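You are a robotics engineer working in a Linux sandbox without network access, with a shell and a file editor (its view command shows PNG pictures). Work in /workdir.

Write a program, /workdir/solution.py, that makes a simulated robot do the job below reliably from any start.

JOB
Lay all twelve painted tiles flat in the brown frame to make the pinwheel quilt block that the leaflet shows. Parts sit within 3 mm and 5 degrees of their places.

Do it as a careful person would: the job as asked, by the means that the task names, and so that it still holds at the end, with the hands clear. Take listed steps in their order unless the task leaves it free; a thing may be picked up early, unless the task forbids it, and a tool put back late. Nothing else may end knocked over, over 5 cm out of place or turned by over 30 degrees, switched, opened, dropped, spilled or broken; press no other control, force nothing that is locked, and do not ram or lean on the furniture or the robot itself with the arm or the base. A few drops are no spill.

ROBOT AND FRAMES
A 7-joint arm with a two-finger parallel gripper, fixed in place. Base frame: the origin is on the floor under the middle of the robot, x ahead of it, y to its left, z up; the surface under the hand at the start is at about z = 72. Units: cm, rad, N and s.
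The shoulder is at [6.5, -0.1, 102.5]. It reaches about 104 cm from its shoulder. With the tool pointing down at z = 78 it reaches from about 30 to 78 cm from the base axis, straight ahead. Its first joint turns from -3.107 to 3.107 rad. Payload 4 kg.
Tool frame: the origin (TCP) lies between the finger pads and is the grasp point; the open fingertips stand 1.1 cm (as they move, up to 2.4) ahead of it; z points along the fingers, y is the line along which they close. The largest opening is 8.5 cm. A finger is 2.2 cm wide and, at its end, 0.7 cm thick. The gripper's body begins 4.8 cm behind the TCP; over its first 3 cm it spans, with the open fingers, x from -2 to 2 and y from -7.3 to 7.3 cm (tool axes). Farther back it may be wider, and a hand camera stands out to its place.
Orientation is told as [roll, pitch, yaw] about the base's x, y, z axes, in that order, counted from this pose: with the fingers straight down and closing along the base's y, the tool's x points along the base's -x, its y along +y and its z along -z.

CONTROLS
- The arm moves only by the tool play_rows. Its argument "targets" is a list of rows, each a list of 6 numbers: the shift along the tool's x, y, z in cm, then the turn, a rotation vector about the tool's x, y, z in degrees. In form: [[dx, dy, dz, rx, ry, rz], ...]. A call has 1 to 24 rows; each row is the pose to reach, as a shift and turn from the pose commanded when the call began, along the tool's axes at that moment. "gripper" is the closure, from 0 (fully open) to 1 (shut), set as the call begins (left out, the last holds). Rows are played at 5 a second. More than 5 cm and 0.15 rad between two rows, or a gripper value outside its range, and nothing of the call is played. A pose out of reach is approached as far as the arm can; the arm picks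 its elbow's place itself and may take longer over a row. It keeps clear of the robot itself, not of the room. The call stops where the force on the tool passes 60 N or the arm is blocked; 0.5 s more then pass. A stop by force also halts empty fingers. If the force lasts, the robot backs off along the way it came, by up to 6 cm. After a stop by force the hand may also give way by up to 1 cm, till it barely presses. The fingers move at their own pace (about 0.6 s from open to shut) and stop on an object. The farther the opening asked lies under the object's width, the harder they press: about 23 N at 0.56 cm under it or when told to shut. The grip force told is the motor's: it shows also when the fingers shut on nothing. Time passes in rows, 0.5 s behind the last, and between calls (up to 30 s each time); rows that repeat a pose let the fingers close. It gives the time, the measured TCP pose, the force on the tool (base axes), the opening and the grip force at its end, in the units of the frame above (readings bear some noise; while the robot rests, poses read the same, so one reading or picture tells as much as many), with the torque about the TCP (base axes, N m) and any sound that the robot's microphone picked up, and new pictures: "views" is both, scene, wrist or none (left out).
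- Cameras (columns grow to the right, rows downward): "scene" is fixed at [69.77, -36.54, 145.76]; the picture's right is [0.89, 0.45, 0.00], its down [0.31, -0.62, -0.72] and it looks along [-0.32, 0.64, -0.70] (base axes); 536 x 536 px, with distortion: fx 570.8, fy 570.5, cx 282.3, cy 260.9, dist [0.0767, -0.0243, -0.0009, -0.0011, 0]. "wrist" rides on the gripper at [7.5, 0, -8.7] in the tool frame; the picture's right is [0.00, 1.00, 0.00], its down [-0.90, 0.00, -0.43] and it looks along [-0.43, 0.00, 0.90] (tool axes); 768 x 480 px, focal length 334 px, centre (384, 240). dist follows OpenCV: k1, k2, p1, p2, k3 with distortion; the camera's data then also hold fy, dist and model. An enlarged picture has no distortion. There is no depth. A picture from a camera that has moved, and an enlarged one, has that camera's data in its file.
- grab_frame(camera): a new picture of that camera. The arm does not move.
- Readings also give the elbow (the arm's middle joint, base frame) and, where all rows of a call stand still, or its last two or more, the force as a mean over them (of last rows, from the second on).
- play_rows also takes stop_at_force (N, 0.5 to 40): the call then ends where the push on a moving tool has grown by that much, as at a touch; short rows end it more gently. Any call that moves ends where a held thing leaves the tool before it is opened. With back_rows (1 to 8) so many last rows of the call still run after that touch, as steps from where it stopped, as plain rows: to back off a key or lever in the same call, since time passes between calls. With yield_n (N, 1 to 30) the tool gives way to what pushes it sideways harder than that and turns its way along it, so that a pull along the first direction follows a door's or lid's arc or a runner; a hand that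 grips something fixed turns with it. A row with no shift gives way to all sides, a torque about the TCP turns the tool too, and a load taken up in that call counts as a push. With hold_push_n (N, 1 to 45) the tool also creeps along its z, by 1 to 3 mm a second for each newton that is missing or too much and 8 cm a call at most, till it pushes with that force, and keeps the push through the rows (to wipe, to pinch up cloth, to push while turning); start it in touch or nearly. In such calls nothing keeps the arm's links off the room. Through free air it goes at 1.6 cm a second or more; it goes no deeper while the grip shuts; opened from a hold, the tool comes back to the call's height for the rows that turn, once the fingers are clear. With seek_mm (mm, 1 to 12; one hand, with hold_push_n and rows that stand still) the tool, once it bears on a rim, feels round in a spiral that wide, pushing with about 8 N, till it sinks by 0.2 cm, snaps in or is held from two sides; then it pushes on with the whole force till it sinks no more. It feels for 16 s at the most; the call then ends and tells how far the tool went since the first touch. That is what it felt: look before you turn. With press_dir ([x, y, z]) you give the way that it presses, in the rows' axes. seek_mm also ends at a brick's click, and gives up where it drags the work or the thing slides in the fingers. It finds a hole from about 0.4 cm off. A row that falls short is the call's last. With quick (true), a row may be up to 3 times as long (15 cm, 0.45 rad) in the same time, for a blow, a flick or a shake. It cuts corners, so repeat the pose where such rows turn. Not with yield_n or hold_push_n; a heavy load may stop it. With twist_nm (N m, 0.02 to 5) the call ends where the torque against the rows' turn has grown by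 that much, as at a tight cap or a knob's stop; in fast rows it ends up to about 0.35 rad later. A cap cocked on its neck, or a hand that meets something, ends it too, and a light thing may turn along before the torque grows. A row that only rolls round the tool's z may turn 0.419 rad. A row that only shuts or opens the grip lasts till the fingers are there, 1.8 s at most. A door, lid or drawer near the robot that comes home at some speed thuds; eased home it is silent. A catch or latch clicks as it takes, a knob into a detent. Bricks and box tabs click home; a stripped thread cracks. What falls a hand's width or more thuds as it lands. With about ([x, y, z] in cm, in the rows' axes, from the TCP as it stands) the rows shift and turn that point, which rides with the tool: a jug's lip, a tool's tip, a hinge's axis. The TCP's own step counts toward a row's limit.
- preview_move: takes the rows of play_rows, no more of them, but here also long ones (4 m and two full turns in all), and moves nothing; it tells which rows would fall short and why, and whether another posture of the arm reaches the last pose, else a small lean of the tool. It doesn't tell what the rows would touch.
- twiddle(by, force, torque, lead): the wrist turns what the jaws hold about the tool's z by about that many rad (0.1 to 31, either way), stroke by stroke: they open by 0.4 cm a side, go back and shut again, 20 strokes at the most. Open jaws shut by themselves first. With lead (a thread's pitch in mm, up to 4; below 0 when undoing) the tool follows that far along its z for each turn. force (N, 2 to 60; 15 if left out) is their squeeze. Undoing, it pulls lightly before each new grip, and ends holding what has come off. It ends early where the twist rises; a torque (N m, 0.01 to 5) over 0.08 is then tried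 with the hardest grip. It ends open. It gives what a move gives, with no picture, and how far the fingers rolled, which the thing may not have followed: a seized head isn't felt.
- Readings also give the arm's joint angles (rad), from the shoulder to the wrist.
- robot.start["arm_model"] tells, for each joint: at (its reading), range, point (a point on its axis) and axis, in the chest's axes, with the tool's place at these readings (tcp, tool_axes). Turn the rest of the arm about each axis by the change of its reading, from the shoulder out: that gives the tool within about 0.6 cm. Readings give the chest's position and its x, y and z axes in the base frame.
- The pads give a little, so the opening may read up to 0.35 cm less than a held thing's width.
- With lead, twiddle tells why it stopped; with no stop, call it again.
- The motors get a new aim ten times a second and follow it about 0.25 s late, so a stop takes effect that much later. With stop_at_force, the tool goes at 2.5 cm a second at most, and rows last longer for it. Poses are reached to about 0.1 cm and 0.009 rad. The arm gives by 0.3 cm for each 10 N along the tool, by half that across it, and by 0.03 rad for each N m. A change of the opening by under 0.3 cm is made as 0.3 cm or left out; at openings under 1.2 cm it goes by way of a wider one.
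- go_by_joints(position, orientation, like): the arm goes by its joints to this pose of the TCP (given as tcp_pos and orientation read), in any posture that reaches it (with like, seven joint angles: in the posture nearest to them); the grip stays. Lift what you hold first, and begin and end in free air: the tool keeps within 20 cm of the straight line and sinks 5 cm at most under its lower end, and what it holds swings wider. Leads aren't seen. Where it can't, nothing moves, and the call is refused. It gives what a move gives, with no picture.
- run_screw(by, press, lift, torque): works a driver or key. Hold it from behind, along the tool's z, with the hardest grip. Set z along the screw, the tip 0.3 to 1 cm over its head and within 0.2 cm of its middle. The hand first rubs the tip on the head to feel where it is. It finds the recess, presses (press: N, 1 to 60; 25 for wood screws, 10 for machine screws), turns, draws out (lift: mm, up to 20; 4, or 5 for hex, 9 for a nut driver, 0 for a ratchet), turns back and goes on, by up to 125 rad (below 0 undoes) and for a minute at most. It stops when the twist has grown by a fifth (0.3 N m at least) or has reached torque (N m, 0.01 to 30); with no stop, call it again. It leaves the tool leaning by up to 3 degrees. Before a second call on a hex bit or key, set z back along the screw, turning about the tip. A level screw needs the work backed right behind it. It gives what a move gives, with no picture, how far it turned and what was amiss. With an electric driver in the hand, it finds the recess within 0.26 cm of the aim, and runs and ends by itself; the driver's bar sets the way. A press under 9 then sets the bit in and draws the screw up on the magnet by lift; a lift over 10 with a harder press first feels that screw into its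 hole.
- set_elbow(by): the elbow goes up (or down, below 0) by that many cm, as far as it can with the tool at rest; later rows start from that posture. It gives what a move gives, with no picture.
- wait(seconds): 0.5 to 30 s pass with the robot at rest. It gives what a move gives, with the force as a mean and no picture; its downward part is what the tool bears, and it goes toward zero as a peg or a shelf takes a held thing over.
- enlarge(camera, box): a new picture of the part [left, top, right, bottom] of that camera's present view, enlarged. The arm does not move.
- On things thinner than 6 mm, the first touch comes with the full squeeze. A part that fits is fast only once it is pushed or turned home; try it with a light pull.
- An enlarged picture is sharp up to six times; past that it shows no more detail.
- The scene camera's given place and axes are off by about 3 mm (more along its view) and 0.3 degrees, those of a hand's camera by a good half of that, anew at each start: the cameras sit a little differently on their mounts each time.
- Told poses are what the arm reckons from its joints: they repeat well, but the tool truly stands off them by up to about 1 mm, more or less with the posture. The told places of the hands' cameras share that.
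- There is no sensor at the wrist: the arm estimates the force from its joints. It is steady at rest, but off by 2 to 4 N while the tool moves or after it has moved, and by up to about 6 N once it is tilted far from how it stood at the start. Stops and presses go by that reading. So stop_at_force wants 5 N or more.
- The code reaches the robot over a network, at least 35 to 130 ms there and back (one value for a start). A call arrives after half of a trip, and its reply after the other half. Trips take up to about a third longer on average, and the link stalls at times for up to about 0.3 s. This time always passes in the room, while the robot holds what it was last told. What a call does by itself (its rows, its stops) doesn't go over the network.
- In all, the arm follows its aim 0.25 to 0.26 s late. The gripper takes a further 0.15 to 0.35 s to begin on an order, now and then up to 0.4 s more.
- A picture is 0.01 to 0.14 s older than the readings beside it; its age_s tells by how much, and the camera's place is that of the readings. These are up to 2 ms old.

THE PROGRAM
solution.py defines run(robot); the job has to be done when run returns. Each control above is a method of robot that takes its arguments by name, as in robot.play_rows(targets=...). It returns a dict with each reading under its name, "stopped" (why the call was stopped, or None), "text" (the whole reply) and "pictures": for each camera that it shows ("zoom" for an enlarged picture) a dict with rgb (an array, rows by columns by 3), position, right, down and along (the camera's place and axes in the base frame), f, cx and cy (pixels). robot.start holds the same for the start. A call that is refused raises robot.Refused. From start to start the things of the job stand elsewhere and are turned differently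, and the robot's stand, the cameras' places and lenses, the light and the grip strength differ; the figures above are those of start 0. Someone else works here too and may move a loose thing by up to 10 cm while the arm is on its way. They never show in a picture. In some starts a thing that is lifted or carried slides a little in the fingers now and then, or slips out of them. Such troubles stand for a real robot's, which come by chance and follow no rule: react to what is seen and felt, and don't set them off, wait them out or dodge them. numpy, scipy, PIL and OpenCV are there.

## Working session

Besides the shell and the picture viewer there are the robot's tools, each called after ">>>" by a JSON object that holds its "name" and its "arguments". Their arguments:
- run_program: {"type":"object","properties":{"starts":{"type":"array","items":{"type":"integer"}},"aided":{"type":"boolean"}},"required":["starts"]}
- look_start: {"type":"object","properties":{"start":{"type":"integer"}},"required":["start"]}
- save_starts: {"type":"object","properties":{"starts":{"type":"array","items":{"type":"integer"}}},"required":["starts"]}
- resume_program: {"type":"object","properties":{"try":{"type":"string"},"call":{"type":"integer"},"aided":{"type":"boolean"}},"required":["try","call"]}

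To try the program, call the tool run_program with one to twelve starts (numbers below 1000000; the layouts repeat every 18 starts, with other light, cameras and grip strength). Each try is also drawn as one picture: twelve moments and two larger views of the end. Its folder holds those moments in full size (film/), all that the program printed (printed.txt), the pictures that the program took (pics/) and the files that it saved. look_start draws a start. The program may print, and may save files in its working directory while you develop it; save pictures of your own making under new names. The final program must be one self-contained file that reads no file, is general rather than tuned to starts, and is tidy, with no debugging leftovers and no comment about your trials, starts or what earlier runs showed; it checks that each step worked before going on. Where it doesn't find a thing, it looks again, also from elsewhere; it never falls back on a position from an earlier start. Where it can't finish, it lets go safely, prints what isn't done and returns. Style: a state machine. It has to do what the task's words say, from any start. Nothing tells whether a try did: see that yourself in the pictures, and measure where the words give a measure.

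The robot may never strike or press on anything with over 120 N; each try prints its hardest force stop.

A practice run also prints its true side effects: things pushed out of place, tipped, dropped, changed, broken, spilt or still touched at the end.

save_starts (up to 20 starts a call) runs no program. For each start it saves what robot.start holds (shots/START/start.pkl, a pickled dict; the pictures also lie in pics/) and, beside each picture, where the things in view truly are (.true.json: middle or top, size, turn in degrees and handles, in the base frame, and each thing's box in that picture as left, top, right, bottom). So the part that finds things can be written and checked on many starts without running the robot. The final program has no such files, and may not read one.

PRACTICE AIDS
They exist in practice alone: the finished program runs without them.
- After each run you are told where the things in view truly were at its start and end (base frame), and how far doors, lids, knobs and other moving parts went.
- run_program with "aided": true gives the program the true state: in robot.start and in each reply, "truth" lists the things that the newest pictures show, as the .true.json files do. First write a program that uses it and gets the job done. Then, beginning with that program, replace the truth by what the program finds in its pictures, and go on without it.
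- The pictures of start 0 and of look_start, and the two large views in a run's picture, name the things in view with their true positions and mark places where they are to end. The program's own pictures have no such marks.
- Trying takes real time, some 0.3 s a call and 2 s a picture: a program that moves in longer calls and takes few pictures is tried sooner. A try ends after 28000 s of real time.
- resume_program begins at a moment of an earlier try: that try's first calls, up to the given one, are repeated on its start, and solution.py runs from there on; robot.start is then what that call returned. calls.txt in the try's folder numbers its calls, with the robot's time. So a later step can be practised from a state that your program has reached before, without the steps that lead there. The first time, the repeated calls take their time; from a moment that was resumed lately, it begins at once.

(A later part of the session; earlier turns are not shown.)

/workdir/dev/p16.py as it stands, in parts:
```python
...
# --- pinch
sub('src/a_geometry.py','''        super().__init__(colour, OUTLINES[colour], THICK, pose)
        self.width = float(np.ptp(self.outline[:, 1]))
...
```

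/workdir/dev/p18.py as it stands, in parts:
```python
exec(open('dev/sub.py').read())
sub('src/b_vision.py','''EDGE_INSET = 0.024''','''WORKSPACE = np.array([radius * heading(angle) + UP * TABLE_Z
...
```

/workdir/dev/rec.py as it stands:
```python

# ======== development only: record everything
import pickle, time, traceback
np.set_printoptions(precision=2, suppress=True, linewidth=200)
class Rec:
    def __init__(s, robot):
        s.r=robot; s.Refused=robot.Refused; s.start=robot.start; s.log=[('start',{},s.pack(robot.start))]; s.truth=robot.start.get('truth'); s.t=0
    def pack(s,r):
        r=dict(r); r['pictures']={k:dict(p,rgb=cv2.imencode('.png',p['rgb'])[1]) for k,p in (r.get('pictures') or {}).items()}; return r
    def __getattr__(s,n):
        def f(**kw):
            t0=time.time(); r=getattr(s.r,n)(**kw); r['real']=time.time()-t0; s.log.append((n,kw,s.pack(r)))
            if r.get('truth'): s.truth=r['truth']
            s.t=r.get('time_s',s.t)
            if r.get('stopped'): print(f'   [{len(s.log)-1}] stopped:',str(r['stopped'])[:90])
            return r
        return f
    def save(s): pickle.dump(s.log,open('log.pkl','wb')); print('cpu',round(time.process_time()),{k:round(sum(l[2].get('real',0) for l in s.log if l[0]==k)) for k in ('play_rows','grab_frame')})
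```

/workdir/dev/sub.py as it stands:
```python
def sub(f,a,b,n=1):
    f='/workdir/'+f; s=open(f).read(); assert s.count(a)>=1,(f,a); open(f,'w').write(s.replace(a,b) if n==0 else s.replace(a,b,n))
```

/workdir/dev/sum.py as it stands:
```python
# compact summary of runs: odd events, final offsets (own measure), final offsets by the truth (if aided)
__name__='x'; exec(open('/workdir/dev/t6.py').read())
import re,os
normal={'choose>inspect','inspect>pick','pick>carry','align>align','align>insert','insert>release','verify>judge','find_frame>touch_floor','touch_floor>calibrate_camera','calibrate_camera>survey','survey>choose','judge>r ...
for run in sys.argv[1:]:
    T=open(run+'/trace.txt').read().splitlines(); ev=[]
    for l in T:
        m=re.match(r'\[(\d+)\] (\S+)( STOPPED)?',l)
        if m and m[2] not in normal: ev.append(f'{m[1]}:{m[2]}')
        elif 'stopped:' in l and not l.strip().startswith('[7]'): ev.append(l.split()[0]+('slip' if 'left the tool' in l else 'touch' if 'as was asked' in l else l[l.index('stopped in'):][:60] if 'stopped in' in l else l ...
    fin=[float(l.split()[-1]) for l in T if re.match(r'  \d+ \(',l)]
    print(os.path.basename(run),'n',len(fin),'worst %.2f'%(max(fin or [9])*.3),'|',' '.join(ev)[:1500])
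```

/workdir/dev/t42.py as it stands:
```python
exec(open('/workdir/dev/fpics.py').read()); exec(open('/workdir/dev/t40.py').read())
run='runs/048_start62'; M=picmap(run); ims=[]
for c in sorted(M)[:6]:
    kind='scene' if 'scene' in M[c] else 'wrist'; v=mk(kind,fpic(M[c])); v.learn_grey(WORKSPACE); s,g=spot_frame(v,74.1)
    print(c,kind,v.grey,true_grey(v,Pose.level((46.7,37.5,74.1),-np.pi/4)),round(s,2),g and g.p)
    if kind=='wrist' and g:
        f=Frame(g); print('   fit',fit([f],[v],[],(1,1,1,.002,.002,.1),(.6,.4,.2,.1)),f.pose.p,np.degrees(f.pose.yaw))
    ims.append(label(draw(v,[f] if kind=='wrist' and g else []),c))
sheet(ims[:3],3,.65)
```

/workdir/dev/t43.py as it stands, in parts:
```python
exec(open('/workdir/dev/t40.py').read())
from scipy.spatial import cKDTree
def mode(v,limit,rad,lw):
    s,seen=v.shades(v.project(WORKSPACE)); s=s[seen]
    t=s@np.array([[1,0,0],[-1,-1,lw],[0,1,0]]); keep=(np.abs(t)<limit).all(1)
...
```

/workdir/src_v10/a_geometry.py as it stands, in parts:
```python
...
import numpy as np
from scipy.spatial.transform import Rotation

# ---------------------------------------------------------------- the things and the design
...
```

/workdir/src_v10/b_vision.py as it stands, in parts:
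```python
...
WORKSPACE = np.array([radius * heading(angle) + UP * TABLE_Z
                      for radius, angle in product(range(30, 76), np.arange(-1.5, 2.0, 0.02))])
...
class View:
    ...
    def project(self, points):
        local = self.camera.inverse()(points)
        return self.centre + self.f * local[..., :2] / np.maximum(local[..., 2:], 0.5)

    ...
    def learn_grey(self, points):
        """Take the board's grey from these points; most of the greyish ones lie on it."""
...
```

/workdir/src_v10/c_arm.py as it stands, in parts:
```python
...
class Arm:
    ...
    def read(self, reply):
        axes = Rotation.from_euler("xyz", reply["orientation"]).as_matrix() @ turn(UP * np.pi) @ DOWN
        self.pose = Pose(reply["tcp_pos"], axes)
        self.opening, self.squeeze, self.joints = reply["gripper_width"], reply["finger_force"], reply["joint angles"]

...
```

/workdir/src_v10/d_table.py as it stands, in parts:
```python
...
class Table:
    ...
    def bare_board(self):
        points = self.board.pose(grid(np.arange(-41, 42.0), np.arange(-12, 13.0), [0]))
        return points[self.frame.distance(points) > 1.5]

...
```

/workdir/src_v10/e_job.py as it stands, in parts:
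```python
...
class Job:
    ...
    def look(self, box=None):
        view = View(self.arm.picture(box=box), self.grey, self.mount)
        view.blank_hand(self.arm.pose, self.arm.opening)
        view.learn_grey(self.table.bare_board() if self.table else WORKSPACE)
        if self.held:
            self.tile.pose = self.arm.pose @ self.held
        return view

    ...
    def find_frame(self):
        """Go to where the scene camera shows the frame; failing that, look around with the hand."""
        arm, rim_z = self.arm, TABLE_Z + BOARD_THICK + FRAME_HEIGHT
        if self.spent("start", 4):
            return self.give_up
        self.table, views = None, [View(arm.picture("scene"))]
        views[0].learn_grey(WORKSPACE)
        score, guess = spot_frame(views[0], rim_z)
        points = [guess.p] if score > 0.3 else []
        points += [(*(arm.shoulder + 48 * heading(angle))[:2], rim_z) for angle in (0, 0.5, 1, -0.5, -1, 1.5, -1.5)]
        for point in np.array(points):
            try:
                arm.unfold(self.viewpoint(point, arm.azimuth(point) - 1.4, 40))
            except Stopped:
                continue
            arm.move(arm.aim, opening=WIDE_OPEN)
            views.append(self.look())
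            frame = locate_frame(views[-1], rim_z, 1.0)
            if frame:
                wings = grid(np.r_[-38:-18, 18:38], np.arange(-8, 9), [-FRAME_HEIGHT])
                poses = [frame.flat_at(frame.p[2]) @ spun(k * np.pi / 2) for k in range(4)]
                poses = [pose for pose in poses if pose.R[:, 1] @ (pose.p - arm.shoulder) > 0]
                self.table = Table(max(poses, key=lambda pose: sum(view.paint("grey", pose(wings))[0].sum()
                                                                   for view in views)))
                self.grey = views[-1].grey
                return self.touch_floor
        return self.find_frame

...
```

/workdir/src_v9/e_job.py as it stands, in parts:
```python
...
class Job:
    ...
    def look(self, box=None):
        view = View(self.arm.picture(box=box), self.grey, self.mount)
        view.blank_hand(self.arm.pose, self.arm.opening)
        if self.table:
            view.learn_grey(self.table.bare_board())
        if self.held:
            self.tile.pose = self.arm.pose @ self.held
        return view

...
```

```bash
cd /workdir && sed -n 60,150p src/b_vision.py; cat dev/t40.py; cat dev/mk.sh
```

```text
            rgb = cv2.undistort(rgb, real, np.asarray(picture["dist"], float), None, ideal)
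        axes = np.column_stack([picture["right"], picture["down"], picture["along"]])
        self.told = Pose(picture["position"], Rotation.from_matrix(axes).as_matrix())
        self.camera = self.told @ mount
        self.light = cv2.GaussianBlur(((rgb.astype(np.float32) + 4) / 255) ** GAMMA, (0, 0), 0.7)
        self.grey = grey
        self.clear = np.zeros(rgb.shape[:2], np.float32)
        self.clear[2:-2, 2:-2] = 1

    def project(self, points):
        local = self.camera.inverse()(points)
        return self.centre + self.f * local[..., :2] / np.maximum(local[..., 2:], 0.5)

    def blank_hand(self, tool, opening):
        for block in hand_blocks(opening):
            hull = cv2.convexHull(np.round(self.project(tool(block))).astype(np.int32))
            cv2.fillConvexPoly(self.clear, hull, 0)

    def shade_of(self, light):
        """Log colours relative to the grey. Burnt-out green and red are made up as they are on cream and wood."""
        levels = np.log(np.maximum(light, 1e-4)) / GAMMA
        burnt = ramp(levels, -0.03, 0.0)
        red, green, blue = np.moveaxis(levels - self.grey, -1, 0)
        green = green + burnt[..., 1] * np.maximum(blue + 0.16 - green, 0)
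        red = red + burnt[..., 0] * np.maximum(green + np.minimum(0.6 * (green - blue), 0.2) - red, 0)
        return np.stack([red, green, blue], -1)

    def shades(self, uv):
        """Log colours relative to the grey at these pixels, and whether the pixels are in plain sight."""
        return self.shade_of(sample(self.light, uv)), sample(self.clear, uv) > 0.99

    def paint(self, colour, points):
        """The colour's share at each of the points, and which of them are in plain sight."""
        shades, seen = self.shades(self.project(points))
        return colour_share(colour, shades) * seen, seen

    def learn_grey(self, points):
        """Take the board's grey from these points; most of the greyish ones lie on it."""
        for _ in range(2):
            shades, seen = self.shades(self.project(points))
            red, blue = shades[:, 0] - shades[:, 1], shades[:, 2] - shades[:, 1]
            greyish = seen & (np.abs(red) < 0.16) & (np.abs(blue) < 0.16) & (np.abs(shades[:, 1]) < 0.7)
            greyish &= red - blue < 0.17
            if greyish.sum() >= 40:
                self.grey = self.grey + np.median(shades[greyish], axis=0)


class Plan:
    """A view redrawn as seen from straight above, over a level rectangle around a pose."""

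    def __init__(self, view, pose, half_length, half_width, cell):
        xs, ys = np.arange(-half_length, half_length, cell), np.arange(-half_width, half_width, cell)
        self.pose, self.cell = pose, cell
        self.points = pose(np.stack([*np.meshgrid(xs, ys), np.zeros((len(ys), len(xs)))], -1))
        self.shades, self.seen = view.shades(view.project(self.points))

    def share(self, colour):
        return (colour_share(colour, self.shades) * self.seen).astype(np.float32)

    def stencil(self, points, radius):
        """The convex hull of points, given as offsets in base axes, drawn around a kernel's middle."""
        kernel = np.zeros((2 * radius + 1,) * 2, np.uint8)
        cells = (np.asarray(points) @ self.pose.R)[:, :2] / self.cell + radius
        cv2.fillConvexPoly(kernel, cv2.convexHull(np.round(cells * 16).astype(np.int32)), 1, shift=4)
        return kernel.astype(np.float32)


def mean_under(kernel, share, seen, least_seen):
    """The mean share under a kernel at every place; it fades where too little is in sight."""
    total = cv2.filter2D(share, -1, kernel, borderType=cv2.BORDER_CONSTANT)
    area = cv2.filter2D(seen, -1, kernel, borderType=cv2.BORDER_CONSTANT)
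    return total / np.maximum(area, least_seen * kernel.sum())


def spot_frame(view, rim_z):
    """The best match for a brown square with no grey inside and grey around: (score, pose)."""
    plan = Plan(view, Pose((30, 0, rim_z)), 62, 90, 0.4)
    seen = plan.seen.astype(np.float32)
    brown, grey = plan.share("brown"), plan.share("grey")
    filling = np.max([plan.share(colour) for colour in ("wood", *OUTLINES)], axis=0)
    best = (0.0, None)
    for yaw in np.radians(np.arange(0, 90, 3)):
        hole, rim, gap, surround = [
            plan.stencil(spun(yaw)(np.c_[rectangle(side, side), np.zeros(4)]), 46)
            for side in (FRAME_INNER - 0.3, FRAME_OUTER - 0.4, FRAME_OUTER + 1, FRAME_OUTER + 5)]
        score = (mean_under(rim - hole, brown, seen, 0.8) * mean_under(hole, filling, seen, 0.8)
                 * np.minimum(mean_under(surround - gap, grey, seen, 0.7), 0.7) / 0.7)
        at = np.unravel_index(score.argmax(), score.shape)
        if score[at] > best[0]:
            best = (float(score[at]), Pose.level(plan.points[at], yaw))
    return best
__name__='x'; exec(open('/workdir/dev/t6.py').read())
def cases():
    FR={}
    for n in list(range(36))+list(range(1000,1120)):
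        for c in ('wrist','scene'):
            for t in json.load(open(f'shots/{n}/pics/000_{c}.true.json'))['things']:
                if t['name']=='block frame': FR[n%18]=Pose.level((*t['centre'][:2],74.1),np.radians(t['yaw']))
    for n in list(range(36))+list(range(1000,1120)):
        yield 'scene',n,pickle.load(open(f'shots/{n}/start.pkl','rb'))['pictures']['scene'],FR[n%18]
    for run in sorted(glob.glob('runs/0[234]*_start*')):
        n=int(run.split('start')[1]); F=sorted(f for f in glob.glob(run+'/pics/*wrist.png') if '/000_' not in f)
        if F and run[5:8] in('028','029','034','037','038','045'):
            d=json.load(open(F[0][:-4]+'.json')); d['rgb']=cv2.imread(F[0])[:,:,::-1].copy(); yield 'wrist',n,d,FR[n%18]
CAM=Pose(CAMERA,np.column_stack([(0,1,0),(-0.9026,0,-0.4305),(-0.4305,0,0.9026)]))
def mk(kind,d):
    v=View(d)
    if kind=='wrist': v.blank_hand(v.told@CAM.inverse(),8.5)
    return v
def true_grey(v,F):
    s,seen=v.shades(v.project(Table(F).bare_board())); s=s[seen]+v.grey
    m=np.median(s,0)
    for _ in range(3): m=np.median(s[np.abs((s-m)-(s-m)[:,1:2]).max(1)<.1],0)
    return m
def learnA(v,pts,n=2):
    for _ in range(n): v.learn_grey(pts)
def learnM(v,pts):
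    s,seen=v.shades(v.project(pts)); s=s[seen]
    x=np.c_[s[:,0]-s[:,1],s[:,2]-s[:,1],s[:,1]]
    H,E=np.histogramdd(x,bins=(20,20,20),range=((-.22,.22),(-.22,.22),(-.8,.8)))
    from scipy.ndimage import gaussian_filter
    i=np.unravel_index(gaussian_filter(H,1,mode='constant').argmax(),H.shape); r,b,l=[(e[k]+e[k+1])/2 for e,k in zip(E,i)]
    v.grey=v.grey+np.array([r+l,l,b+l])
if sys.argv[0].endswith('t40.py'):
  r=np.random.default_rng(0); R={}
  pts=grid(np.arange(-10,90.),np.arange(-70,80.),[72.6]); pts=pts[(np.hypot(*pts[:,:2].T)>30)&(np.hypot(*pts[:,:2].T)<75)]
  for kind,n,d,F in cases():
    for k in range(2):
        g=np.exp(r.normal()*.15+r.normal(size=3)*.04) if k else np.ones(3)
        e=dict(d,rgb=np.clip(d['rgb']*g,0,255).astype(np.uint8)); v=mk(kind,e); t=true_grey(v,F)
        p=pts[v.camera.inverse()(pts)[:,2]>5]
        for name,fn in (('none',lambda v,p:0),('A',learnA),('M',learnM)):
            v.grey=USUAL_GREY; fn(v,p); x=v.grey-t
            R.setdefault((kind,k,name),[]).append((n,abs(x[1]),np.abs(x-x[1]).max()))
  for k,a in sorted(R.items()):
    a=np.array(a); print(k,len(a),'L',np.percentile(a[:,1],[50,95,100]).round(2),'chroma',np.percentile(a[:,2],[50,95,100]).round(2),a[a[:,2].argsort()[-3:],0])
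#!/bin/sh
cd /workdir
if [ "$1" = final ]; then cat src/[a-z]_*.py > solution.py; else cat src/[a-z]_*.py dev/rec.py dev/dbg.py $1 > solution.py; fi
python3 -c "import solution" && wc -l solution.py; rm -rf __pycache__
```

```bash
cd /workdir && sed -n 380,800p src/e_job.py
```

```text
    def inspect(self):
        """Measure the tile from one side and from just over the grasp, and end there."""
        table, last = self.table, self.tile
        facing = facing_of(self.grasp.tool)
        aside = -7 * np.sign(heading(facing + np.pi / 2) @ (last.pose.p - table.board.pose.p) or 1)
        self.travel(self.viewpoint(last.pose.p, facing, 19, aside), opening=WIDE_OPEN)
        views = [self.look()]
        table.take_stock(views[0], last.pose.p, 16)
        self.tile = tile = table.nearest(last.colour, last.pose.p, 3.0)
        if tile is None or tile.stands and not last.stands:
            return self.choose
        self.grasp = self.plan_grasp(tile)
        for _ in range(3):
            self.travel(self.grasp.tool @ Pose(-UP * BACK_OFF), opening=tile.width + 2.4)
            views.append(self.look())
            needed = max(0.75 - 0.02 * self.tries[self.number], 0.55)
            if table.refit(tile, views) < needed or table.is_gone(views[-1], tile):
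                break
            before, self.grasp = self.grasp, self.plan_grasp(tile)
            change = before.tool.step_to(self.grasp.tool)
            if self.grasp.room < LEAST_ROOM / 3 or self.tries["miss"] >= 2:
                return self.shove
            if norm(change[:3]) < 1.5 and norm(change[3:]) < 0.25:
                return self.pick
        self.look_again(tile)
        return self.choose

    def topple(self):
        """Tip over a tile that stands on a side, to where it has room to fall. If it is hemmed in, move it first."""
        table, arm = self.table, self.arm
        self.tile = tile = self.look_again(self.tile)
        if tile is None or not tile.stands:
            return self.choose if tile else self.verify
        middle, corners = tile.middle(), tile.corners()
        peak = corners[corners[:, 2] > corners[:, 2].max() - 0.8].mean(0)
        contact = middle + 0.6 * (peak - middle) + UP * fingertip_lead(0)
        across, options = np.arctan2(tile.pose.R[1, 2], tile.pose.R[0, 2]), []
        for way, flip in product((across, across + np.pi), (0, np.pi)):
            reach = ((middle - corners) @ heading(way)).max() + FINGER_WIDTH / 2 + 2 * PUSH_GAP
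            start, end = (hand_down(contact + heading(way) * step, way + flip) for step in (-reach, 0.7))
            fallen = np.vstack([tile.sole() + heading(way) * step + UP * 0.4 for step in (1, 2, 3)])
            clash = np.mean([solid.distance(fallen) < 0 for solid in table.solids(middle, tile)], axis=1).sum()
            trouble = max(arm.strain(start), arm.strain(end), 2 - self.leaflet_room(end), 2 - self.leaflet_room(start),
                          1 - self.finger_room(start, 0, tile))
            options.append((max(trouble, 0.9) + clash + 0.1 * max(table.beyond_board(fallen), 0), start, end))
        cost, start, end = min(options, key=lambda option: option[0])
        self.tries["topple", self.number] += 1
        if self.tries["topple", self.number] % 3 == 0 or cost > 1.05 and tile.pose.tilt > 1.1:
            self.grasp = self.plan_grasp(tile)
            return self.inspect
        self.stroke(start, end)
        self.look_again(tile)
        return self.verify if table.frame.distance(middle)[0] < 6 else self.choose

    def shove(self):
        """Push a tile that the fingers cannot get around to where they can: square to a side, or along the frame."""
        table, tile, here = self.table, self.tile, self.tile.pose
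        facings = np.r_[here.yaw + np.arctan2(*tile.normals.T[::-1]), self.up + np.arange(4) * np.pi / 2]
        options = [option for facing in facings for option in self.ways_out(tile, facing)]
        self.tries["miss"] = 0
        if not options or self.spent(("shove", self.number), 4):
            return self.make_room
        _, ends, goal = min(options, key=lambda option: option[0])
        self.rise()
        self.stroke(*ends)
        tile.pose = goal
        self.look_again(tile)
        return self.verify if table.frame.distance(here.p)[0] < 8 else self.choose

    def make_room(self):
        """Take away the nearest tile that can be gripped, to free this one. With none, try the tight grasp."""
        table, fingers = self.table, self.grasp.tool(finger_points(self.grasp.opening))
        others = [*table.loose, *(table.laid.values() if self.tile in table.strays() else ())]
        near = [tile for tile in others if tile is not self.tile and tile.distance(fingers).min() < 15]
        self.tries["shove", self.number] = 0
        for tile in sorted(near, key=lambda tile: tile.distance(fingers).min()):
            grasp = self.plan_grasp(tile)
            if tile.stands or grasp.room > LEAST_ROOM:
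                table.take_up(tile)
                self.tile, self.grasp, self.clearing = tile, grasp, True
                return self.topple if tile.stands else self.inspect
        self.travel(self.grasp.tool @ Pose(-UP * BACK_OFF))
        return self.pick

    def pick(self):
        arm, tile, grasp = self.arm, self.tile, self.grasp
        arm.move(grasp.tool @ Pose(-UP * 1.8), stride=1.5, opening=grasp.opening)
        if arm.creep(grasp.tool, stride=0.3) or norm(arm.pose.p - grasp.tool.p) < 0.25:
            arm.grip(tile.width - 0.7)
            if arm.loaded and abs(arm.opening - tile.width) < 0.4:
                self.table.loose.remove(tile)
                self.held, self.tries["miss"] = grasp.held, 0
                self.rise()
                return self.carry
            arm.grip(grasp.opening)
        self.tries["miss"] += 1
        arm.move(grasp.tool @ Pose(-UP * BACK_OFF), stride=1.5)
        return self.choose

    def carry(self):
        if not self.arm.loaded:
            return self.recover
        held = self.way_to_lay(self.tile, self.held)
        if not held:
            return self.set_aside
        self.held = held
        self.travel(self.raised(self.table.place(self.number) @ held.inverse()))
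        self.tries["align"] = self.tries["insert"] = 0
        return self.align

    def align(self):
        """Bring the tile just over its gap, by what one picture shows of both."""
        table, arm = self.table, self.arm
        tile_seen, frame_seen = self.measure_hold(self.look())
        if not arm.loaded:
            return self.recover
        if not frame_seen:
            return self.refind_frame
        if not tile_seen or not self.can_lay(self.tile, self.held):
            return self.set_aside
        hover = table.roomiest(self.number).moved(UP * (THICK + HOVER_GAP)) @ self.held.inverse()
        error = arm.pose.step_to(hover)
        if norm(error[:3]) < 0.25 and norm(error[3:]) < 0.03:
            return self.insert
        if self.spent("align", 8):
            return self.set_aside
        arm.move(hover.moved(UP * max(-error[2], 0.3)), stride=1.0)
        return self.align if arm.creep(hover, stride=0.4, force=10) else self.set_aside

    def insert(self):
        """Lower the tile past its neighbours, then past the rim, as far as the fingers can follow."""
        table, arm, tile = self.table, self.arm, self.tile
        places = table.roomiest(self.number), table.roomiest(self.number, rails=True), table.aim(self.number)
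        entry, low, final = (place @ self.held.inverse() for place in places)
        room = min(self.finger_room(tool.moved(UP * THICK), tile.width + 0.6, tile) for tool in (entry, low, final))
        height = max(THICK - room + 0.12, 0.1)
        if height > THICK - 0.25:
            return self.set_aside
        halfway = max(height, THICK - 0.4)
        arm.move(entry.moved(UP * (THICK + HOVER_GAP)))
        arm.creep(entry.moved(UP * halfway), low.moved(UP * halfway), low.moved(UP * height), stride=0.15)
        seen = all(self.measure_hold(self.look()))
        if not arm.loaded:
            return self.recover
        error = tile.pose.step_to(table.aim(self.number))
        sunk = tile.top()[:, 2].max() < table.seat_z + min(height + 0.3, THICK - 0.15)
        if seen and sunk and norm(error[:2]) < 0.9 and abs(error[5]) < 0.1:
            return self.release
        self.rise()
        return self.set_aside if self.spent("insert", 2) else self.align

    def release(self):
        """Slide the tile to its aim, which also pushes back neighbours that stand in the way, and let go."""
        table, arm, tile = self.table, self.arm, self.tile
        aim = table.aim(self.number)
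        slid = Pose((*aim.p[:2], tile.pose.p[2]), turn(UP * (aim.yaw - tile.pose.yaw)) @ tile.pose.R)
        arm.creep(slid @ self.held.inverse(), stride=0.1)
        arm.grip(tile.width + 0.6)
        tile.pose, self.held = aim, None
        table.laid[self.number], self.tries["mend", self.number] = tile, 0
        self.rise()
        return self.verify

    def set_aside(self):
        """Put the tile down on a free spot of the board, to take it again squarely."""
        table, arm, tile = self.table, self.arm, self.tile
        if not arm.loaded:
            return self.recover
        self.rise()
        for _ in range(3):
            spot = self.free_spot()
            tool = spot @ self.held.inverse()
            self.travel(self.raised(tool).moved(UP * 2))
            table.take_stock(self.look(), spot.p, 14, [tile])
            shape = Tile(tile.colour, spot).footprint()
            if all(gap_between(shape, other.footprint()) > 0.4 for other in table.loose):
                break
        arm.move(tool.moved(UP * 2), stride=2.0)
        arm.creep(tool.moved(UP * max(0.1, 2.15 - self.finger_room(arm.aim, tile.width, tile))), stride=0.3)
        if not arm.loaded:
            return self.recover
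        arm.grip(tile.width + 1.2)
        tile.pose, self.held = spot, None
        table.loose.append(tile)
        self.rise()
        return self.verify

    # ------------------------------------------------------------ states: checking and mending

    def verify(self):
        """Look at the frame from two places, and measure each tile in it against the frame."""
        table, facing, views = self.table, self.easy_facing(), []
        for aside in (-6, 6):
            self.travel(self.viewpoint(table.frame.pose.p, facing, 26, aside), opening=WIDE_OPEN)
            view, frame = self.look(CLOSE_UP), Frame(table.frame.pose)
            if fit_block([frame], view, table.things()[1:]) < 0.6:
                return self.refind_frame
            if not views:
                table.put_frame(frame.pose.flat_at(table.rim_z))
            view.camera = table.frame.pose @ frame.pose.inverse() @ view.camera
            views.append(view)
        table.refit_laid(views)
        table.take_stock(views[-1], table.frame.pose.p, 15)
        if [number for number in range(len(DESIGN)) if number not in table.laid and table.adopt(number)]:
            table.refit_laid(views)
        return self.judge

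    def judge(self):
        """Decide whether a laid tile needs a push or a press, or has to come out again.

        A full block with a tile out of place is drawn tight, by pushing the strips inward until the seams close.
        """
        table = self.table
        if table.strays() and len(table.laid) < len(DESIGN):
            return self.choose
        full = len(table.laid) == len(DESIGN)
        if full and max(map(table.misplacement, table.laid)) < 0.7:
            return self.report
        for number, tile in sorted(table.laid.items(), key=lambda item: not table.is_raised(item[1])):
            self.number, self.tile = number, tile
            if full and tile.colour == "blue" and not table.is_raised(tile):
                self.push = self.plan_push(tile, table.place(number) @ TIGHT, 0.08)
            else:
                self.push = self.plan_push(tile, table.aim(number), 0.16)
            if (self.push or table.is_raised(tile)) and not self.spent(("mend", number), MAX_MENDS):
                pressing = not self.push or table.is_raised(tile) and self.tries["mend", number] % 3 == 2
                return self.press if pressing else self.nudge
            if table.misplacement(number) > 2:
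                table.take_up(tile)
                break
        return self.choose

    def nudge(self):
        table, push = self.table, self.push
        self.travel(self.raised(push.start), opening=0)
        before = table.frame.pose
        if table.refit_block(self.look()):
            shift = table.frame.pose(before.inverse()(push.start.p)) - push.start.p
            self.stroke(push.start.moved(shift * [1, 1, 0]), push.end.moved(shift * [1, 1, 0]))
        return self.verify

    def press(self):
        """Press lightly on the raised side of a tile that is caught in its gap, and feel whether it is flat."""
        points = self.tile.face_points()
        point = points[points[:, 2] >= np.percentile(points[:, 2], 65)].mean(0)
        tool = hand_down((*point[:2], self.table.seat_z + fingertip_lead(0) + 0.05), self.easy_facing())
        self.travel(self.raised(tool), opening=0)
        self.arm.creep(tool, stride=0.25, force=10)
        if self.arm.pose.p[2] < tool.p[2] + 0.12:
            self.table.known_flat.add(self.tile)
        self.rise()
        return self.verify

    def refind_frame(self):
        """The frame is not where it was: look for it from higher up, from one side and then the other."""
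        table = self.table
        if self.spent("refind", 12):
            return self.give_up
        self.rise()
        self.travel(self.viewpoint(table.frame.pose.p, self.up + (-1) ** self.tries["refind"] * 1.4, 40))
        found, yaw = locate_frame(self.look(), table.rim_z, 0.05), table.frame.pose.yaw
        if not found:
            return self.refind_frame
        table.put_frame(Pose.level((*found.p[:2], table.rim_z), yaw + wrap(found.yaw - yaw, np.pi / 2)))
        return self.carry if self.held else self.verify

    def recover(self):
        """After a stopped move or a lost tile: get clear, and look where the tile has come to lie."""
        arm = self.arm
        if self.spent("recover", 60):
            return self.give_up
        arm.aim = arm.pose
        if not (self.table and self.table.leaflet):
            arm.move(arm.aim.moved(UP * 5))
            return self.find_frame
        arm.play([arm.aim] * 2)
        point = arm.pose.flat_at(self.table.rim_z).p
        if not arm.loaded:
            self.held = None
        arm.untwist()
        self.rise()
        if self.held:
            return self.carry
        self.travel(self.viewpoint(point, facing_of(arm.aim), 30), opening=WIDE_OPEN)
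        self.table.take_stock(self.look(), point, 24)
        return self.verify if self.table.frame.distance(point)[0] < 14 else self.choose

    def give_up(self):
        """Lower what is held until it rests, let go and get clear."""
        arm = self.arm
        with suppress(Stopped):
            if self.held and arm.loaded:
                drop = arm.aim(self.tip_points(arm.opening))[:, 2].min() - TABLE_Z
                arm.creep(arm.aim.moved(-UP * drop), stride=0.4)
                arm.grip(self.tile.width + 1.2)
            arm.move(arm.aim.moved(UP * 8), stride=1.5)
        return self.report

    def report(self):
        laid = self.table.laid if self.table else {}
        undone = [f"{slot.colour} tile {number + 1} is {'out of place' if number in laid else 'not laid'}"
                  for number, slot in enumerate(DESIGN) if number not in laid or self.table.misplacement(number) > 1]
        print("Not done: " + ", ".join(undone) if undone else "All twelve tiles lie in their places.")


def run(robot):
    Job(robot).run()
```

```bash
cd /workdir && cat > dev/p19.py <<'EOF'
exec(open('dev/sub.py').read())
sub('src/a_geometry.py','''from scipy.spatial.transform import Rotation
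''','''from scipy.spatial import cKDTree
from scipy.spatial.transform import Rotation
''')
sub('src/b_vision.py','''                self.grey = self.grey + np.median(shades[greyish], axis=0)
''','''                self.grey = self.grey + np.median(shades[greyish], axis=0)

    def find_grey(self):
        """While the board's place is unknown, take the commonest dull colour within the arm's reach as its grey."""
        shades, seen = self.shades(self.project(WORKSPACE))
        red, green, blue = shades.T
        tints = np.c_[red - green, blue - green, 0.3 * green]
        dull = seen & (np.abs(tints) < 0.28).all(1)
        if dull.any():
            counts = cKDTree(tints[dull]).query_ball_point(tints[dull], 0.02, return_length=True)
            self.grey = self.grey + shades[dull][counts.argmax()]
        self.learn_grey(WORKSPACE)
''')
sub('src/e_job.py','''        view.learn_grey(self.table.bare_board() if self.table else WORKSPACE)
''','''        if self.table:
            view.learn_grey(self.table.bare_board())
        else:
            view.find_grey()
''')
sub('src/e_job.py','''        views[0].learn_grey(WORKSPACE)
''','''        views[0].find_grey()
''')
EOF
python3 dev/p19.py && dev/mk.sh && sed -i 's/v.learn_grey(WORKSPACE); s,g=spot/v.find_grey(); s,g=spot/' dev/t42.py && python3 dev/t42.py; cat dev/t41.py; head -20 dev/t6.py
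```

```text
1871 solution.py
1 scene [-1.169 -1.122 -1.101] [-1.16  -1.111 -1.088] 0.91 [46.8 36.  74.1]
4 wrist [-0.787 -0.84  -0.875] [-0.778 -0.828 -0.862] 0.92 [46.8 37.6 74.1]
   fit (0.9523809523809523, 160) [46.794 37.541 74.333] 44.97180474471055
7 wrist [-0.794 -0.849 -0.886] [-0.777 -0.828 -0.861] 0.92 [46.8 36.8 74.1]
   fit (0.972972972972973, 108) [46.791 37.521 74.268] 45.04354400682515
10 wrist [-0.749 -0.801 -0.837] [-0.74  -0.79  -0.824] 0.94 [46.8 37.6 74.1]
   fit (0.9859154929577465, 140) [46.813 37.569 74.322] 45.00123322061247
13 wrist [-0.851 -0.904 -0.939] [-0.838 -0.887 -0.922] 0.51 [46.8 37.6 74.1]
   fit (0.7446808510638298, 70) [46.825 37.514 74.437] 44.948109283768424
16 wrist [-0.832 -0.886 -0.915] [-0.812 -0.864 -0.892] 0.19 [42.4  3.2 74.1]
   fit (0.2426470588235294, 33) [42.237  3.593 73.669] 49.05761076380551
exec(open('/workdir/dev/t40.py').read())
r=np.random.default_rng(1); R={}
for kind,n,d,F in cases():
    for k in range(2):
        if kind=='scene' and k and n%3: continue
        g=np.exp(r.normal()*.17+r.normal(size=3)*.03) if k else np.ones(3)
        v=mk(kind,dict(d,rgb=np.clip(d['rgb']*g,0,255).astype(np.uint8))); v.learn_grey(WORKSPACE)
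        s,p=spot_frame(v,74.1); e=norm(p.p-F.p) if p else 99
        if kind=='wrist':
            p=locate_frame(v,74.1,1.); e=norm(p.p-F.p) if p else 99
        R.setdefault((kind,k),[]).append((n,s,e,v.grey[1]))
for k,a in R.items():
    a=np.array(a); print(k,len(a),'score',np.percentile(a[:,1],[0,5,50]).round(2),'err',np.percentile(a[:,2],[50,95,100]).round(2),a[a[:,1].argsort()[:3]].round(2).tolist())
exec(open('dev/lib.py').read())
def tool_of(r): return Pose(r['tcp_pos'],Rotation.from_euler('xyz',r['orientation']).as_matrix()@turn(UP*np.pi)@DOWN)
def view_at(L,i,grey=USUAL_GREY,mount=Pose()):
    v=View(list(unpack(L[i][2])['pictures'].values())[-1],grey,mount); j=i
    while 'tcp_pos' not in L[j][2]: j-=1
    v.blank_hand(tool_of(L[j][2]),L[j][2]['gripper_width']); return v
def things(L,i):
    t=L[i][2].get('truth') or []
    return t['things'] if isinstance(t,dict) else t
if __name__=='__main__':
  for run in sys.argv[1:]:
    L=load(run); P=pics(L); T={t['name']:t for i in P for t in things(L,i)}
    f=T['block frame']; F=Pose.level((*f['centre'][:2],74.1),np.radians(f['yaw'])); print({k:v for k,v in T['quilt block leaflet'].items() if k!='box'})
    lf=T['quilt block leaflet']; ly=np.radians(lf['yaw'])
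    for i in P[-4:-1]:
        v=view_at(L,i); v.learn_grey(F(grid(np.arange(-40,40.),np.arange(-15,12.),[-1.5])))
        foot=Pose.level((*lf['centre'][:2],72),ly)@Pose((0,-9.6,0)); lp=leaflet_on(foot)
        out=[]
        for pts in (lp.pose(grid(np.arange(-19,19.),[-14.3],[0])),lp.pose(grid(np.arange(-19,19.),np.arange(-13,0.),[0])),foot(grid((-24,24),np.arange(0,6.),[0]))):
            s,seen=v.shades(v.project(pts)); s=s[seen]
```

```bash
cd /workdir && sed -i 's/v.learn_grey(WORKSPACE)/v.find_grey()/' dev/t41.py && (nohup python3 dev/t41.py > dev/t41.out 2>&1 &) ; sleep 1; echo started
```

```text
started
```

>>> {"name": "run_program", "arguments": {"starts": [62,1042,1109,28], "aided": true}}

```text
start 62: the program ran to its end; ended at 512 s after 339 calls; force stops 0; side effects: none; picture: runs/049_start62/film.png
truly, at the start (base frame, cm): border strip middle [16.7, 56.6, 73.3], turned -135.0 degrees; red triangle tile middle [34.4, 67.5, 73.3], turned -156.0 degrees; cream triangle tile middle [51.7, 17.2, 73.3], turned -8.0 degrees; border strip middle [69.8, 10.8, 73.3], turned 43.0 degrees; yellow triangle tile middle [70.6, 25.4, 73.3], turned 65.0 degrees; cream triangle tile middle [17.5, 48.5, 73.3], turned 36.0 degrees; border strip middle [72.2, 4.9, 73.3], turned -119.0 degrees; red triangle tile middle [82.2, 13.0, 73.3], turned -68.0 degrees; cream triangle tile middle [32.8, 26.5, 73.2], turned 117.0 degrees; border strip middle [9.4, 64.2, 73.2], turned -23.0 degrees; yellow triangle tile middle [23.9, 69.3, 73.3], turned 49.0 degrees; cream triangle tile middle [58.6, 26.0, 73.3], turned -120.0 degrees; block frame middle [46.7, 37.5, 73.3], turned -45.0 degrees; quilt project board middle [45.2, 36.1, 72.3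], turned -45.0 degrees
truly, at the end (base frame, cm): border strip middle [52.7, 41.7, 74.1], turned 135.0 degrees; red triangle tile middle [50.9, 37.3, 74.1], turned 45.0 degrees; cream triangle tile middle [50.9, 37.6, 74.1], turned -135.0 degrees; border strip middle [40.6, 33.3, 74.1], turned -45.0 degrees; yellow triangle tile middle [46.5, 33.2, 74.1], turned -46.0 degrees; cream triangle tile middle [46.6, 41.9, 74.1], turned -45.0 degrees; border strip middle [42.4, 43.5, 74.1], turned 45.0 degrees; red triangle tile middle [42.4, 37.6, 74.1], turned -134.0 degrees; cream triangle tile middle [46.7, 33.2, 74.1], turned 135.0 degrees; border strip middle [51.0, 31.5, 74.1], turned 45.0 degrees; yellow triangle tile middle [46.8, 41.8, 74.1], turned 135.0 degrees; cream triangle tile middle [42.4, 37.5, 74.1], turned 45.0 degrees; block frame middle [46.7, 37.5, 73.3], turned -45.0 degrees; quilt project board middle [45.2, 36.1, 72.3], turned -45.0 degrees; quilt block leaflet middle [66.3, 56.8, 85.3], turned -50.0 degrees
cpu 53 {'play_rows': 463, 'grab_frame': 96}
All twelve tiles lie in their places.

start 1042: the program ran to its end; ended at 445 s after 318 calls; force stops 0; side effects: none; picture: runs/049_start1042/film.png
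truly, at the start (base frame, cm): border strip middle [20.6, 58.2, 73.3], turned 94.0 degrees; red triangle tile middle [36.5, 62.2, 73.3], turned 84.0 degrees; cream triangle tile middle [49.2, 21.8, 73.3], turned 45.0 degrees; border strip middle [66.3, 14.4, 73.3], turned 43.0 degrees; yellow triangle tile middle [65.6, 26.8, 73.3], turned 50.0 degrees; cream triangle tile middle [13.0, 47.1, 73.3], turned -168.0 degrees; border strip middle [71.1, 11.0, 73.3], turned 46.0 degrees; red triangle tile middle [55.0, 31.3, 73.3], turned 108.0 degrees; cream triangle tile middle [29.5, 50.7, 73.3], turned 15.0 degrees; border strip middle [6.0, 61.0, 73.3], turned -133.0 degrees; yellow triangle tile middle [27.6, 68.6, 73.3], turned -146.0 degrees; cream triangle tile middle [51.8, 12.5, 73.3], turned 150.0 degrees; quilt project board middle [41.7, 39.6, 72.3], turned -45.0 degrees; block frame middle [43.1, 41.0, 73.3], turned -45.0 degrees
truly, at the end (base frame, cm): border strip middle [47.4, 35.0, 74.1], turned 45.0 degrees; red triangle tile middle [38.8, 41.2, 74.1], turned -135.0 degrees; cream triangle tile middle [43.2, 36.8, 74.1], turned 135.0 degrees; border strip middle [37.1, 36.8, 74.1], turned 135.0 degrees; yellow triangle tile middle [43.3, 45.3, 74.1], turned 135.0 degrees; cream triangle tile middle [38.9, 40.9, 74.1], turned 45.0 degrees; border strip middle [38.9, 47.1, 74.1], turned 45.0 degrees; red triangle tile middle [47.4, 40.9, 74.1], turned 45.0 degrees; cream triangle tile middle [43.1, 45.3, 74.1], turned -45.0 degrees; border strip middle [49.2, 45.3, 74.1], turned -45.0 degrees; yellow triangle tile middle [43.1, 36.7, 74.1], turned -45.0 degrees; cream triangle tile middle [47.4, 41.1, 74.1], turned -136.0 degrees; block frame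 middle [43.1, 41.0, 73.3], turned -45.0 degrees; quilt project board middle [41.7, 39.6, 72.3], turned -45.0 degrees; quilt block leaflet middle [60.8, 61.2, 85.3], turned -48.0 degrees
cpu 44 {'play_rows': 399, 'grab_frame': 93}
All twelve tiles lie in their places.

start 1109: the program ran to its end; ended at 501 s after 356 calls; force stops 0; side effects: none; picture: runs/049_start1109/film.png
truly, at the start (base frame, cm): border strip middle [46.0, 33.7, 73.3], turned 1.0 degrees; red triangle tile middle [56.1, 14.7, 73.3], turned -80.0 degrees; cream triangle tile middle [46.5, -17.6, 73.3], turned 160.0 degrees; border strip middle [47.0, -36.7, 73.3], turned -2.0 degrees; yellow triangle tile middle [53.6, -29.9, 73.3], turned -61.0 degrees; cream triangle tile middle [58.1, 40.7, 73.3], turned -85.0 degrees; border strip middle [40.6, -43.1, 73.3], turned -166.0 degrees; red triangle tile middle [57.9, -42.9, 73.3], turned 92.0 degrees; cream triangle tile middle [33.2, 10.4, 73.4], turned -16.0 degrees; border strip middle [40.7, 39.4, 73.3], turned -4.0 degrees; yellow triangle tile middle [37.6, 24.1, 73.3], turned 174.0 degrees; cream triangle tile middle [32.5, -31.5, 73.3], turned -156.0 degrees; block frame middle [49.5, -1.5, 73.3], turned -90.0 degrees; quilt project board middle [47.5, -1.5, 72.3], turned -90.0 degrees
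truly, at the end (base frame, cm): border strip middle [56.8, -2.8, 74.1], turned -90.0 degrees; red triangle tile middle [46.5, 1.6, 74.1], turned -179.0 degrees; cream triangle tile middle [52.5, 1.5, 74.1], turned -89.0 degrees; border strip middle [48.2, -8.8, 74.1], turned 0.0 degrees; yellow triangle tile middle [46.4, -4.5, 74.1], turned -90.0 degrees; cream triangle tile middle [52.6, -4.5, 74.1], turned -180.0 degrees; border strip middle [50.7, 5.7, 74.1], turned 0.0 degrees; red triangle tile middle [52.4, -4.7, 74.1], turned 0.0 degrees; cream triangle tile middle [46.5, -4.6, 74.1], turned 90.0 degrees; border strip middle [42.2, -0.3, 74.1], turned -90.0 degrees; yellow triangle tile middle [52.6, 1.4, 74.1], turned 90.0 degrees; cream triangle tile middle [46.4, 1.4, 74.1], turned 0.0 degrees; block frame middle [49.5, -1.5, 73.3], turned -90.0 degrees; quilt project board middle [47.5, -1.5, 72.3], turned -90.0 degrees; quilt block leaflet middle [77.1, 4.2, 85.3], turned -92.0 degrees
cpu 61 {'play_rows': 459, 'grab_frame': 97}
All twelve tiles lie in their places.

start 28: the program ran to its end; ended at 473 s after 335 calls; force stops 0; side effects: none; picture: runs/049_start28/film.png
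truly, at the start (base frame, cm): border strip middle [12.2, 67.0, 73.3], turned 46.0 degrees; red triangle tile middle [30.1, 66.1, 73.3], turned 131.0 degrees; cream triangle tile middle [33.7, 25.1, 73.1], turned -139.0 degrees; border strip middle [62.7, 17.9, 73.3], turned 43.0 degrees; yellow triangle tile middle [62.1, 30.4, 73.3], turned 50.0 degrees; cream triangle tile middle [15.4, 57.0, 73.3], turned -125.0 degrees; border strip middle [68.1, 9.6, 73.2], turned 74.0 degrees; red triangle tile middle [56.3, 36.8, 73.3], turned -15.0 degrees; cream triangle tile middle [22.0, 40.4, 73.3], turned -121.0 degrees; border strip middle [6.6, 69.9, 73.3], turned 58.0 degrees; yellow triangle tile middle [24.9, 74.7, 73.3], turned 157.0 degrees; cream triangle tile middle [52.3, 20.1, 73.3], turned -32.0 degrees; block frame middle [39.6, 44.6, 73.3], turned -45.0 degrees; quilt project board middle [38.2, 43.1, 72.3], turned -45.0 degrees
truly, at the end (base frame, cm): border strip middle [43.8, 38.5, 74.1], turned 45.0 degrees; red triangle tile middle [43.8, 44.4, 74.1], turned 45.0 degrees; cream triangle tile middle [39.6, 40.3, 74.1], turned 135.0 degrees; border strip middle [45.6, 48.8, 74.1], turned 135.0 degrees; yellow triangle tile middle [39.7, 48.9, 74.1], turned 135.0 degrees; cream triangle tile middle [43.9, 44.7, 74.1], turned -135.0 degrees; border strip middle [35.4, 50.6, 74.1], turned 45.0 degrees; red triangle tile middle [35.3, 44.7, 74.1], turned -134.0 degrees; cream triangle tile middle [39.5, 48.9, 74.1], turned -44.0 degrees; border strip middle [33.6, 40.3, 74.1], turned 135.0 degrees; yellow triangle tile middle [39.5, 40.3, 74.1], turned -44.0 degrees; cream triangle tile middle [35.3, 44.5, 74.1], turned 45.0 degrees; block frame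 middle [39.6, 44.6, 73.3], turned -45.0 degrees; quilt project board middle [38.2, 43.1, 72.3], turned -45.0 degrees; quilt block leaflet middle [55.4, 67.4, 85.3], turned -44.0 degrees
cpu 49 {'play_rows': 423, 'grab_frame': 95}
All twelve tiles lie in their places.
```

```bash
cd /workdir && cat dev/t41.out; python3 dev/sum.py runs/049_*
```

```text
('scene', 0) 156 score [0.81 0.87 0.92] err [0.73 1.57 2.28] [[14.0, 0.81, 1.35, -0.84], [31.0, 0.81, 0.58, -0.92], [1037.0, 0.84, 1.56, -0.89]]
('scene', 1) 52 score [0.84 0.87 0.92] err [0.91 1.78 2.01] [[24.0, 0.84, 1.56, -0.94], [1077.0, 0.86, 1.86, -0.8], [1032.0, 0.86, 1.14, -0.82]]
('wrist', 0) 49 score [0.83 0.85 0.92] err [0.28 0.48 0.77] [[55.0, 0.83, 0.28, -0.84], [6.0, 0.83, 0.15, -0.5], [47.0, 0.85, 0.3, -0.91]]
('wrist', 1) 49 score [0.75 0.85 0.92] err [0.28 0.48 0.77] [[6.0, 0.75, 0.15, -0.37], [55.0, 0.83, 0.28, -0.93], [47.0, 0.85, 0.3, -1.2]]
049_start1042 n 12 worst 0.14 | [197]slip 194:pick 198:recover>choose
049_start1109 n 12 worst 0.14 | [152]slip 152:carry 153:recover>choose [303]slip 300:pick 304:recover>verify 322:align>set_aside [327]touch 323:set_aside>verify
049_start28 n 12 worst 0.13 | 29:inspect>choose 210:carry>set_aside 210:set_aside>verify
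049_start62 n 12 worst 0.18 | 144:inspect>shove 148:shove>choose 165:carry>set_aside 165:set_aside>verify
```

View /workdir/runs/049_start62/film.png

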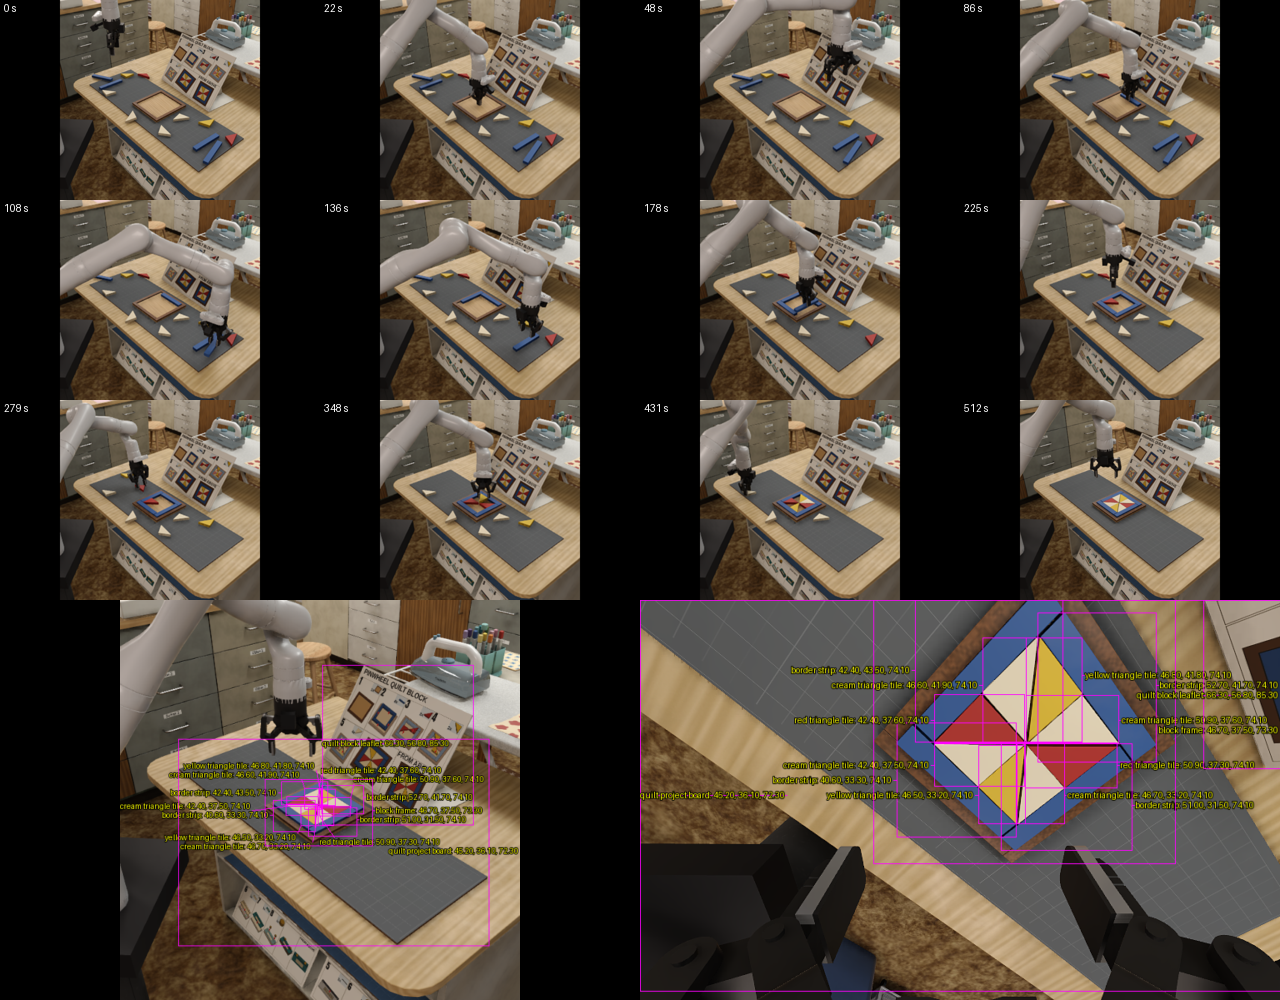

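```bash
cd /workdir && dev/mk.sh final && awk 'length>120' src/*.py | wc -l && cp -r src src_v11 && cp solution.py dev/final_v11.py && md5sum solution.py && grep -n -i -E "truth|open\(|pickle|debug|start [0-9]|trial" solution.py; python3 -m pyflakes solution.py 2>/dev/null | head
```

```text
1739 solution.py
0
56825176177a9fa4e2b9911a23051c6d  solution.py
```

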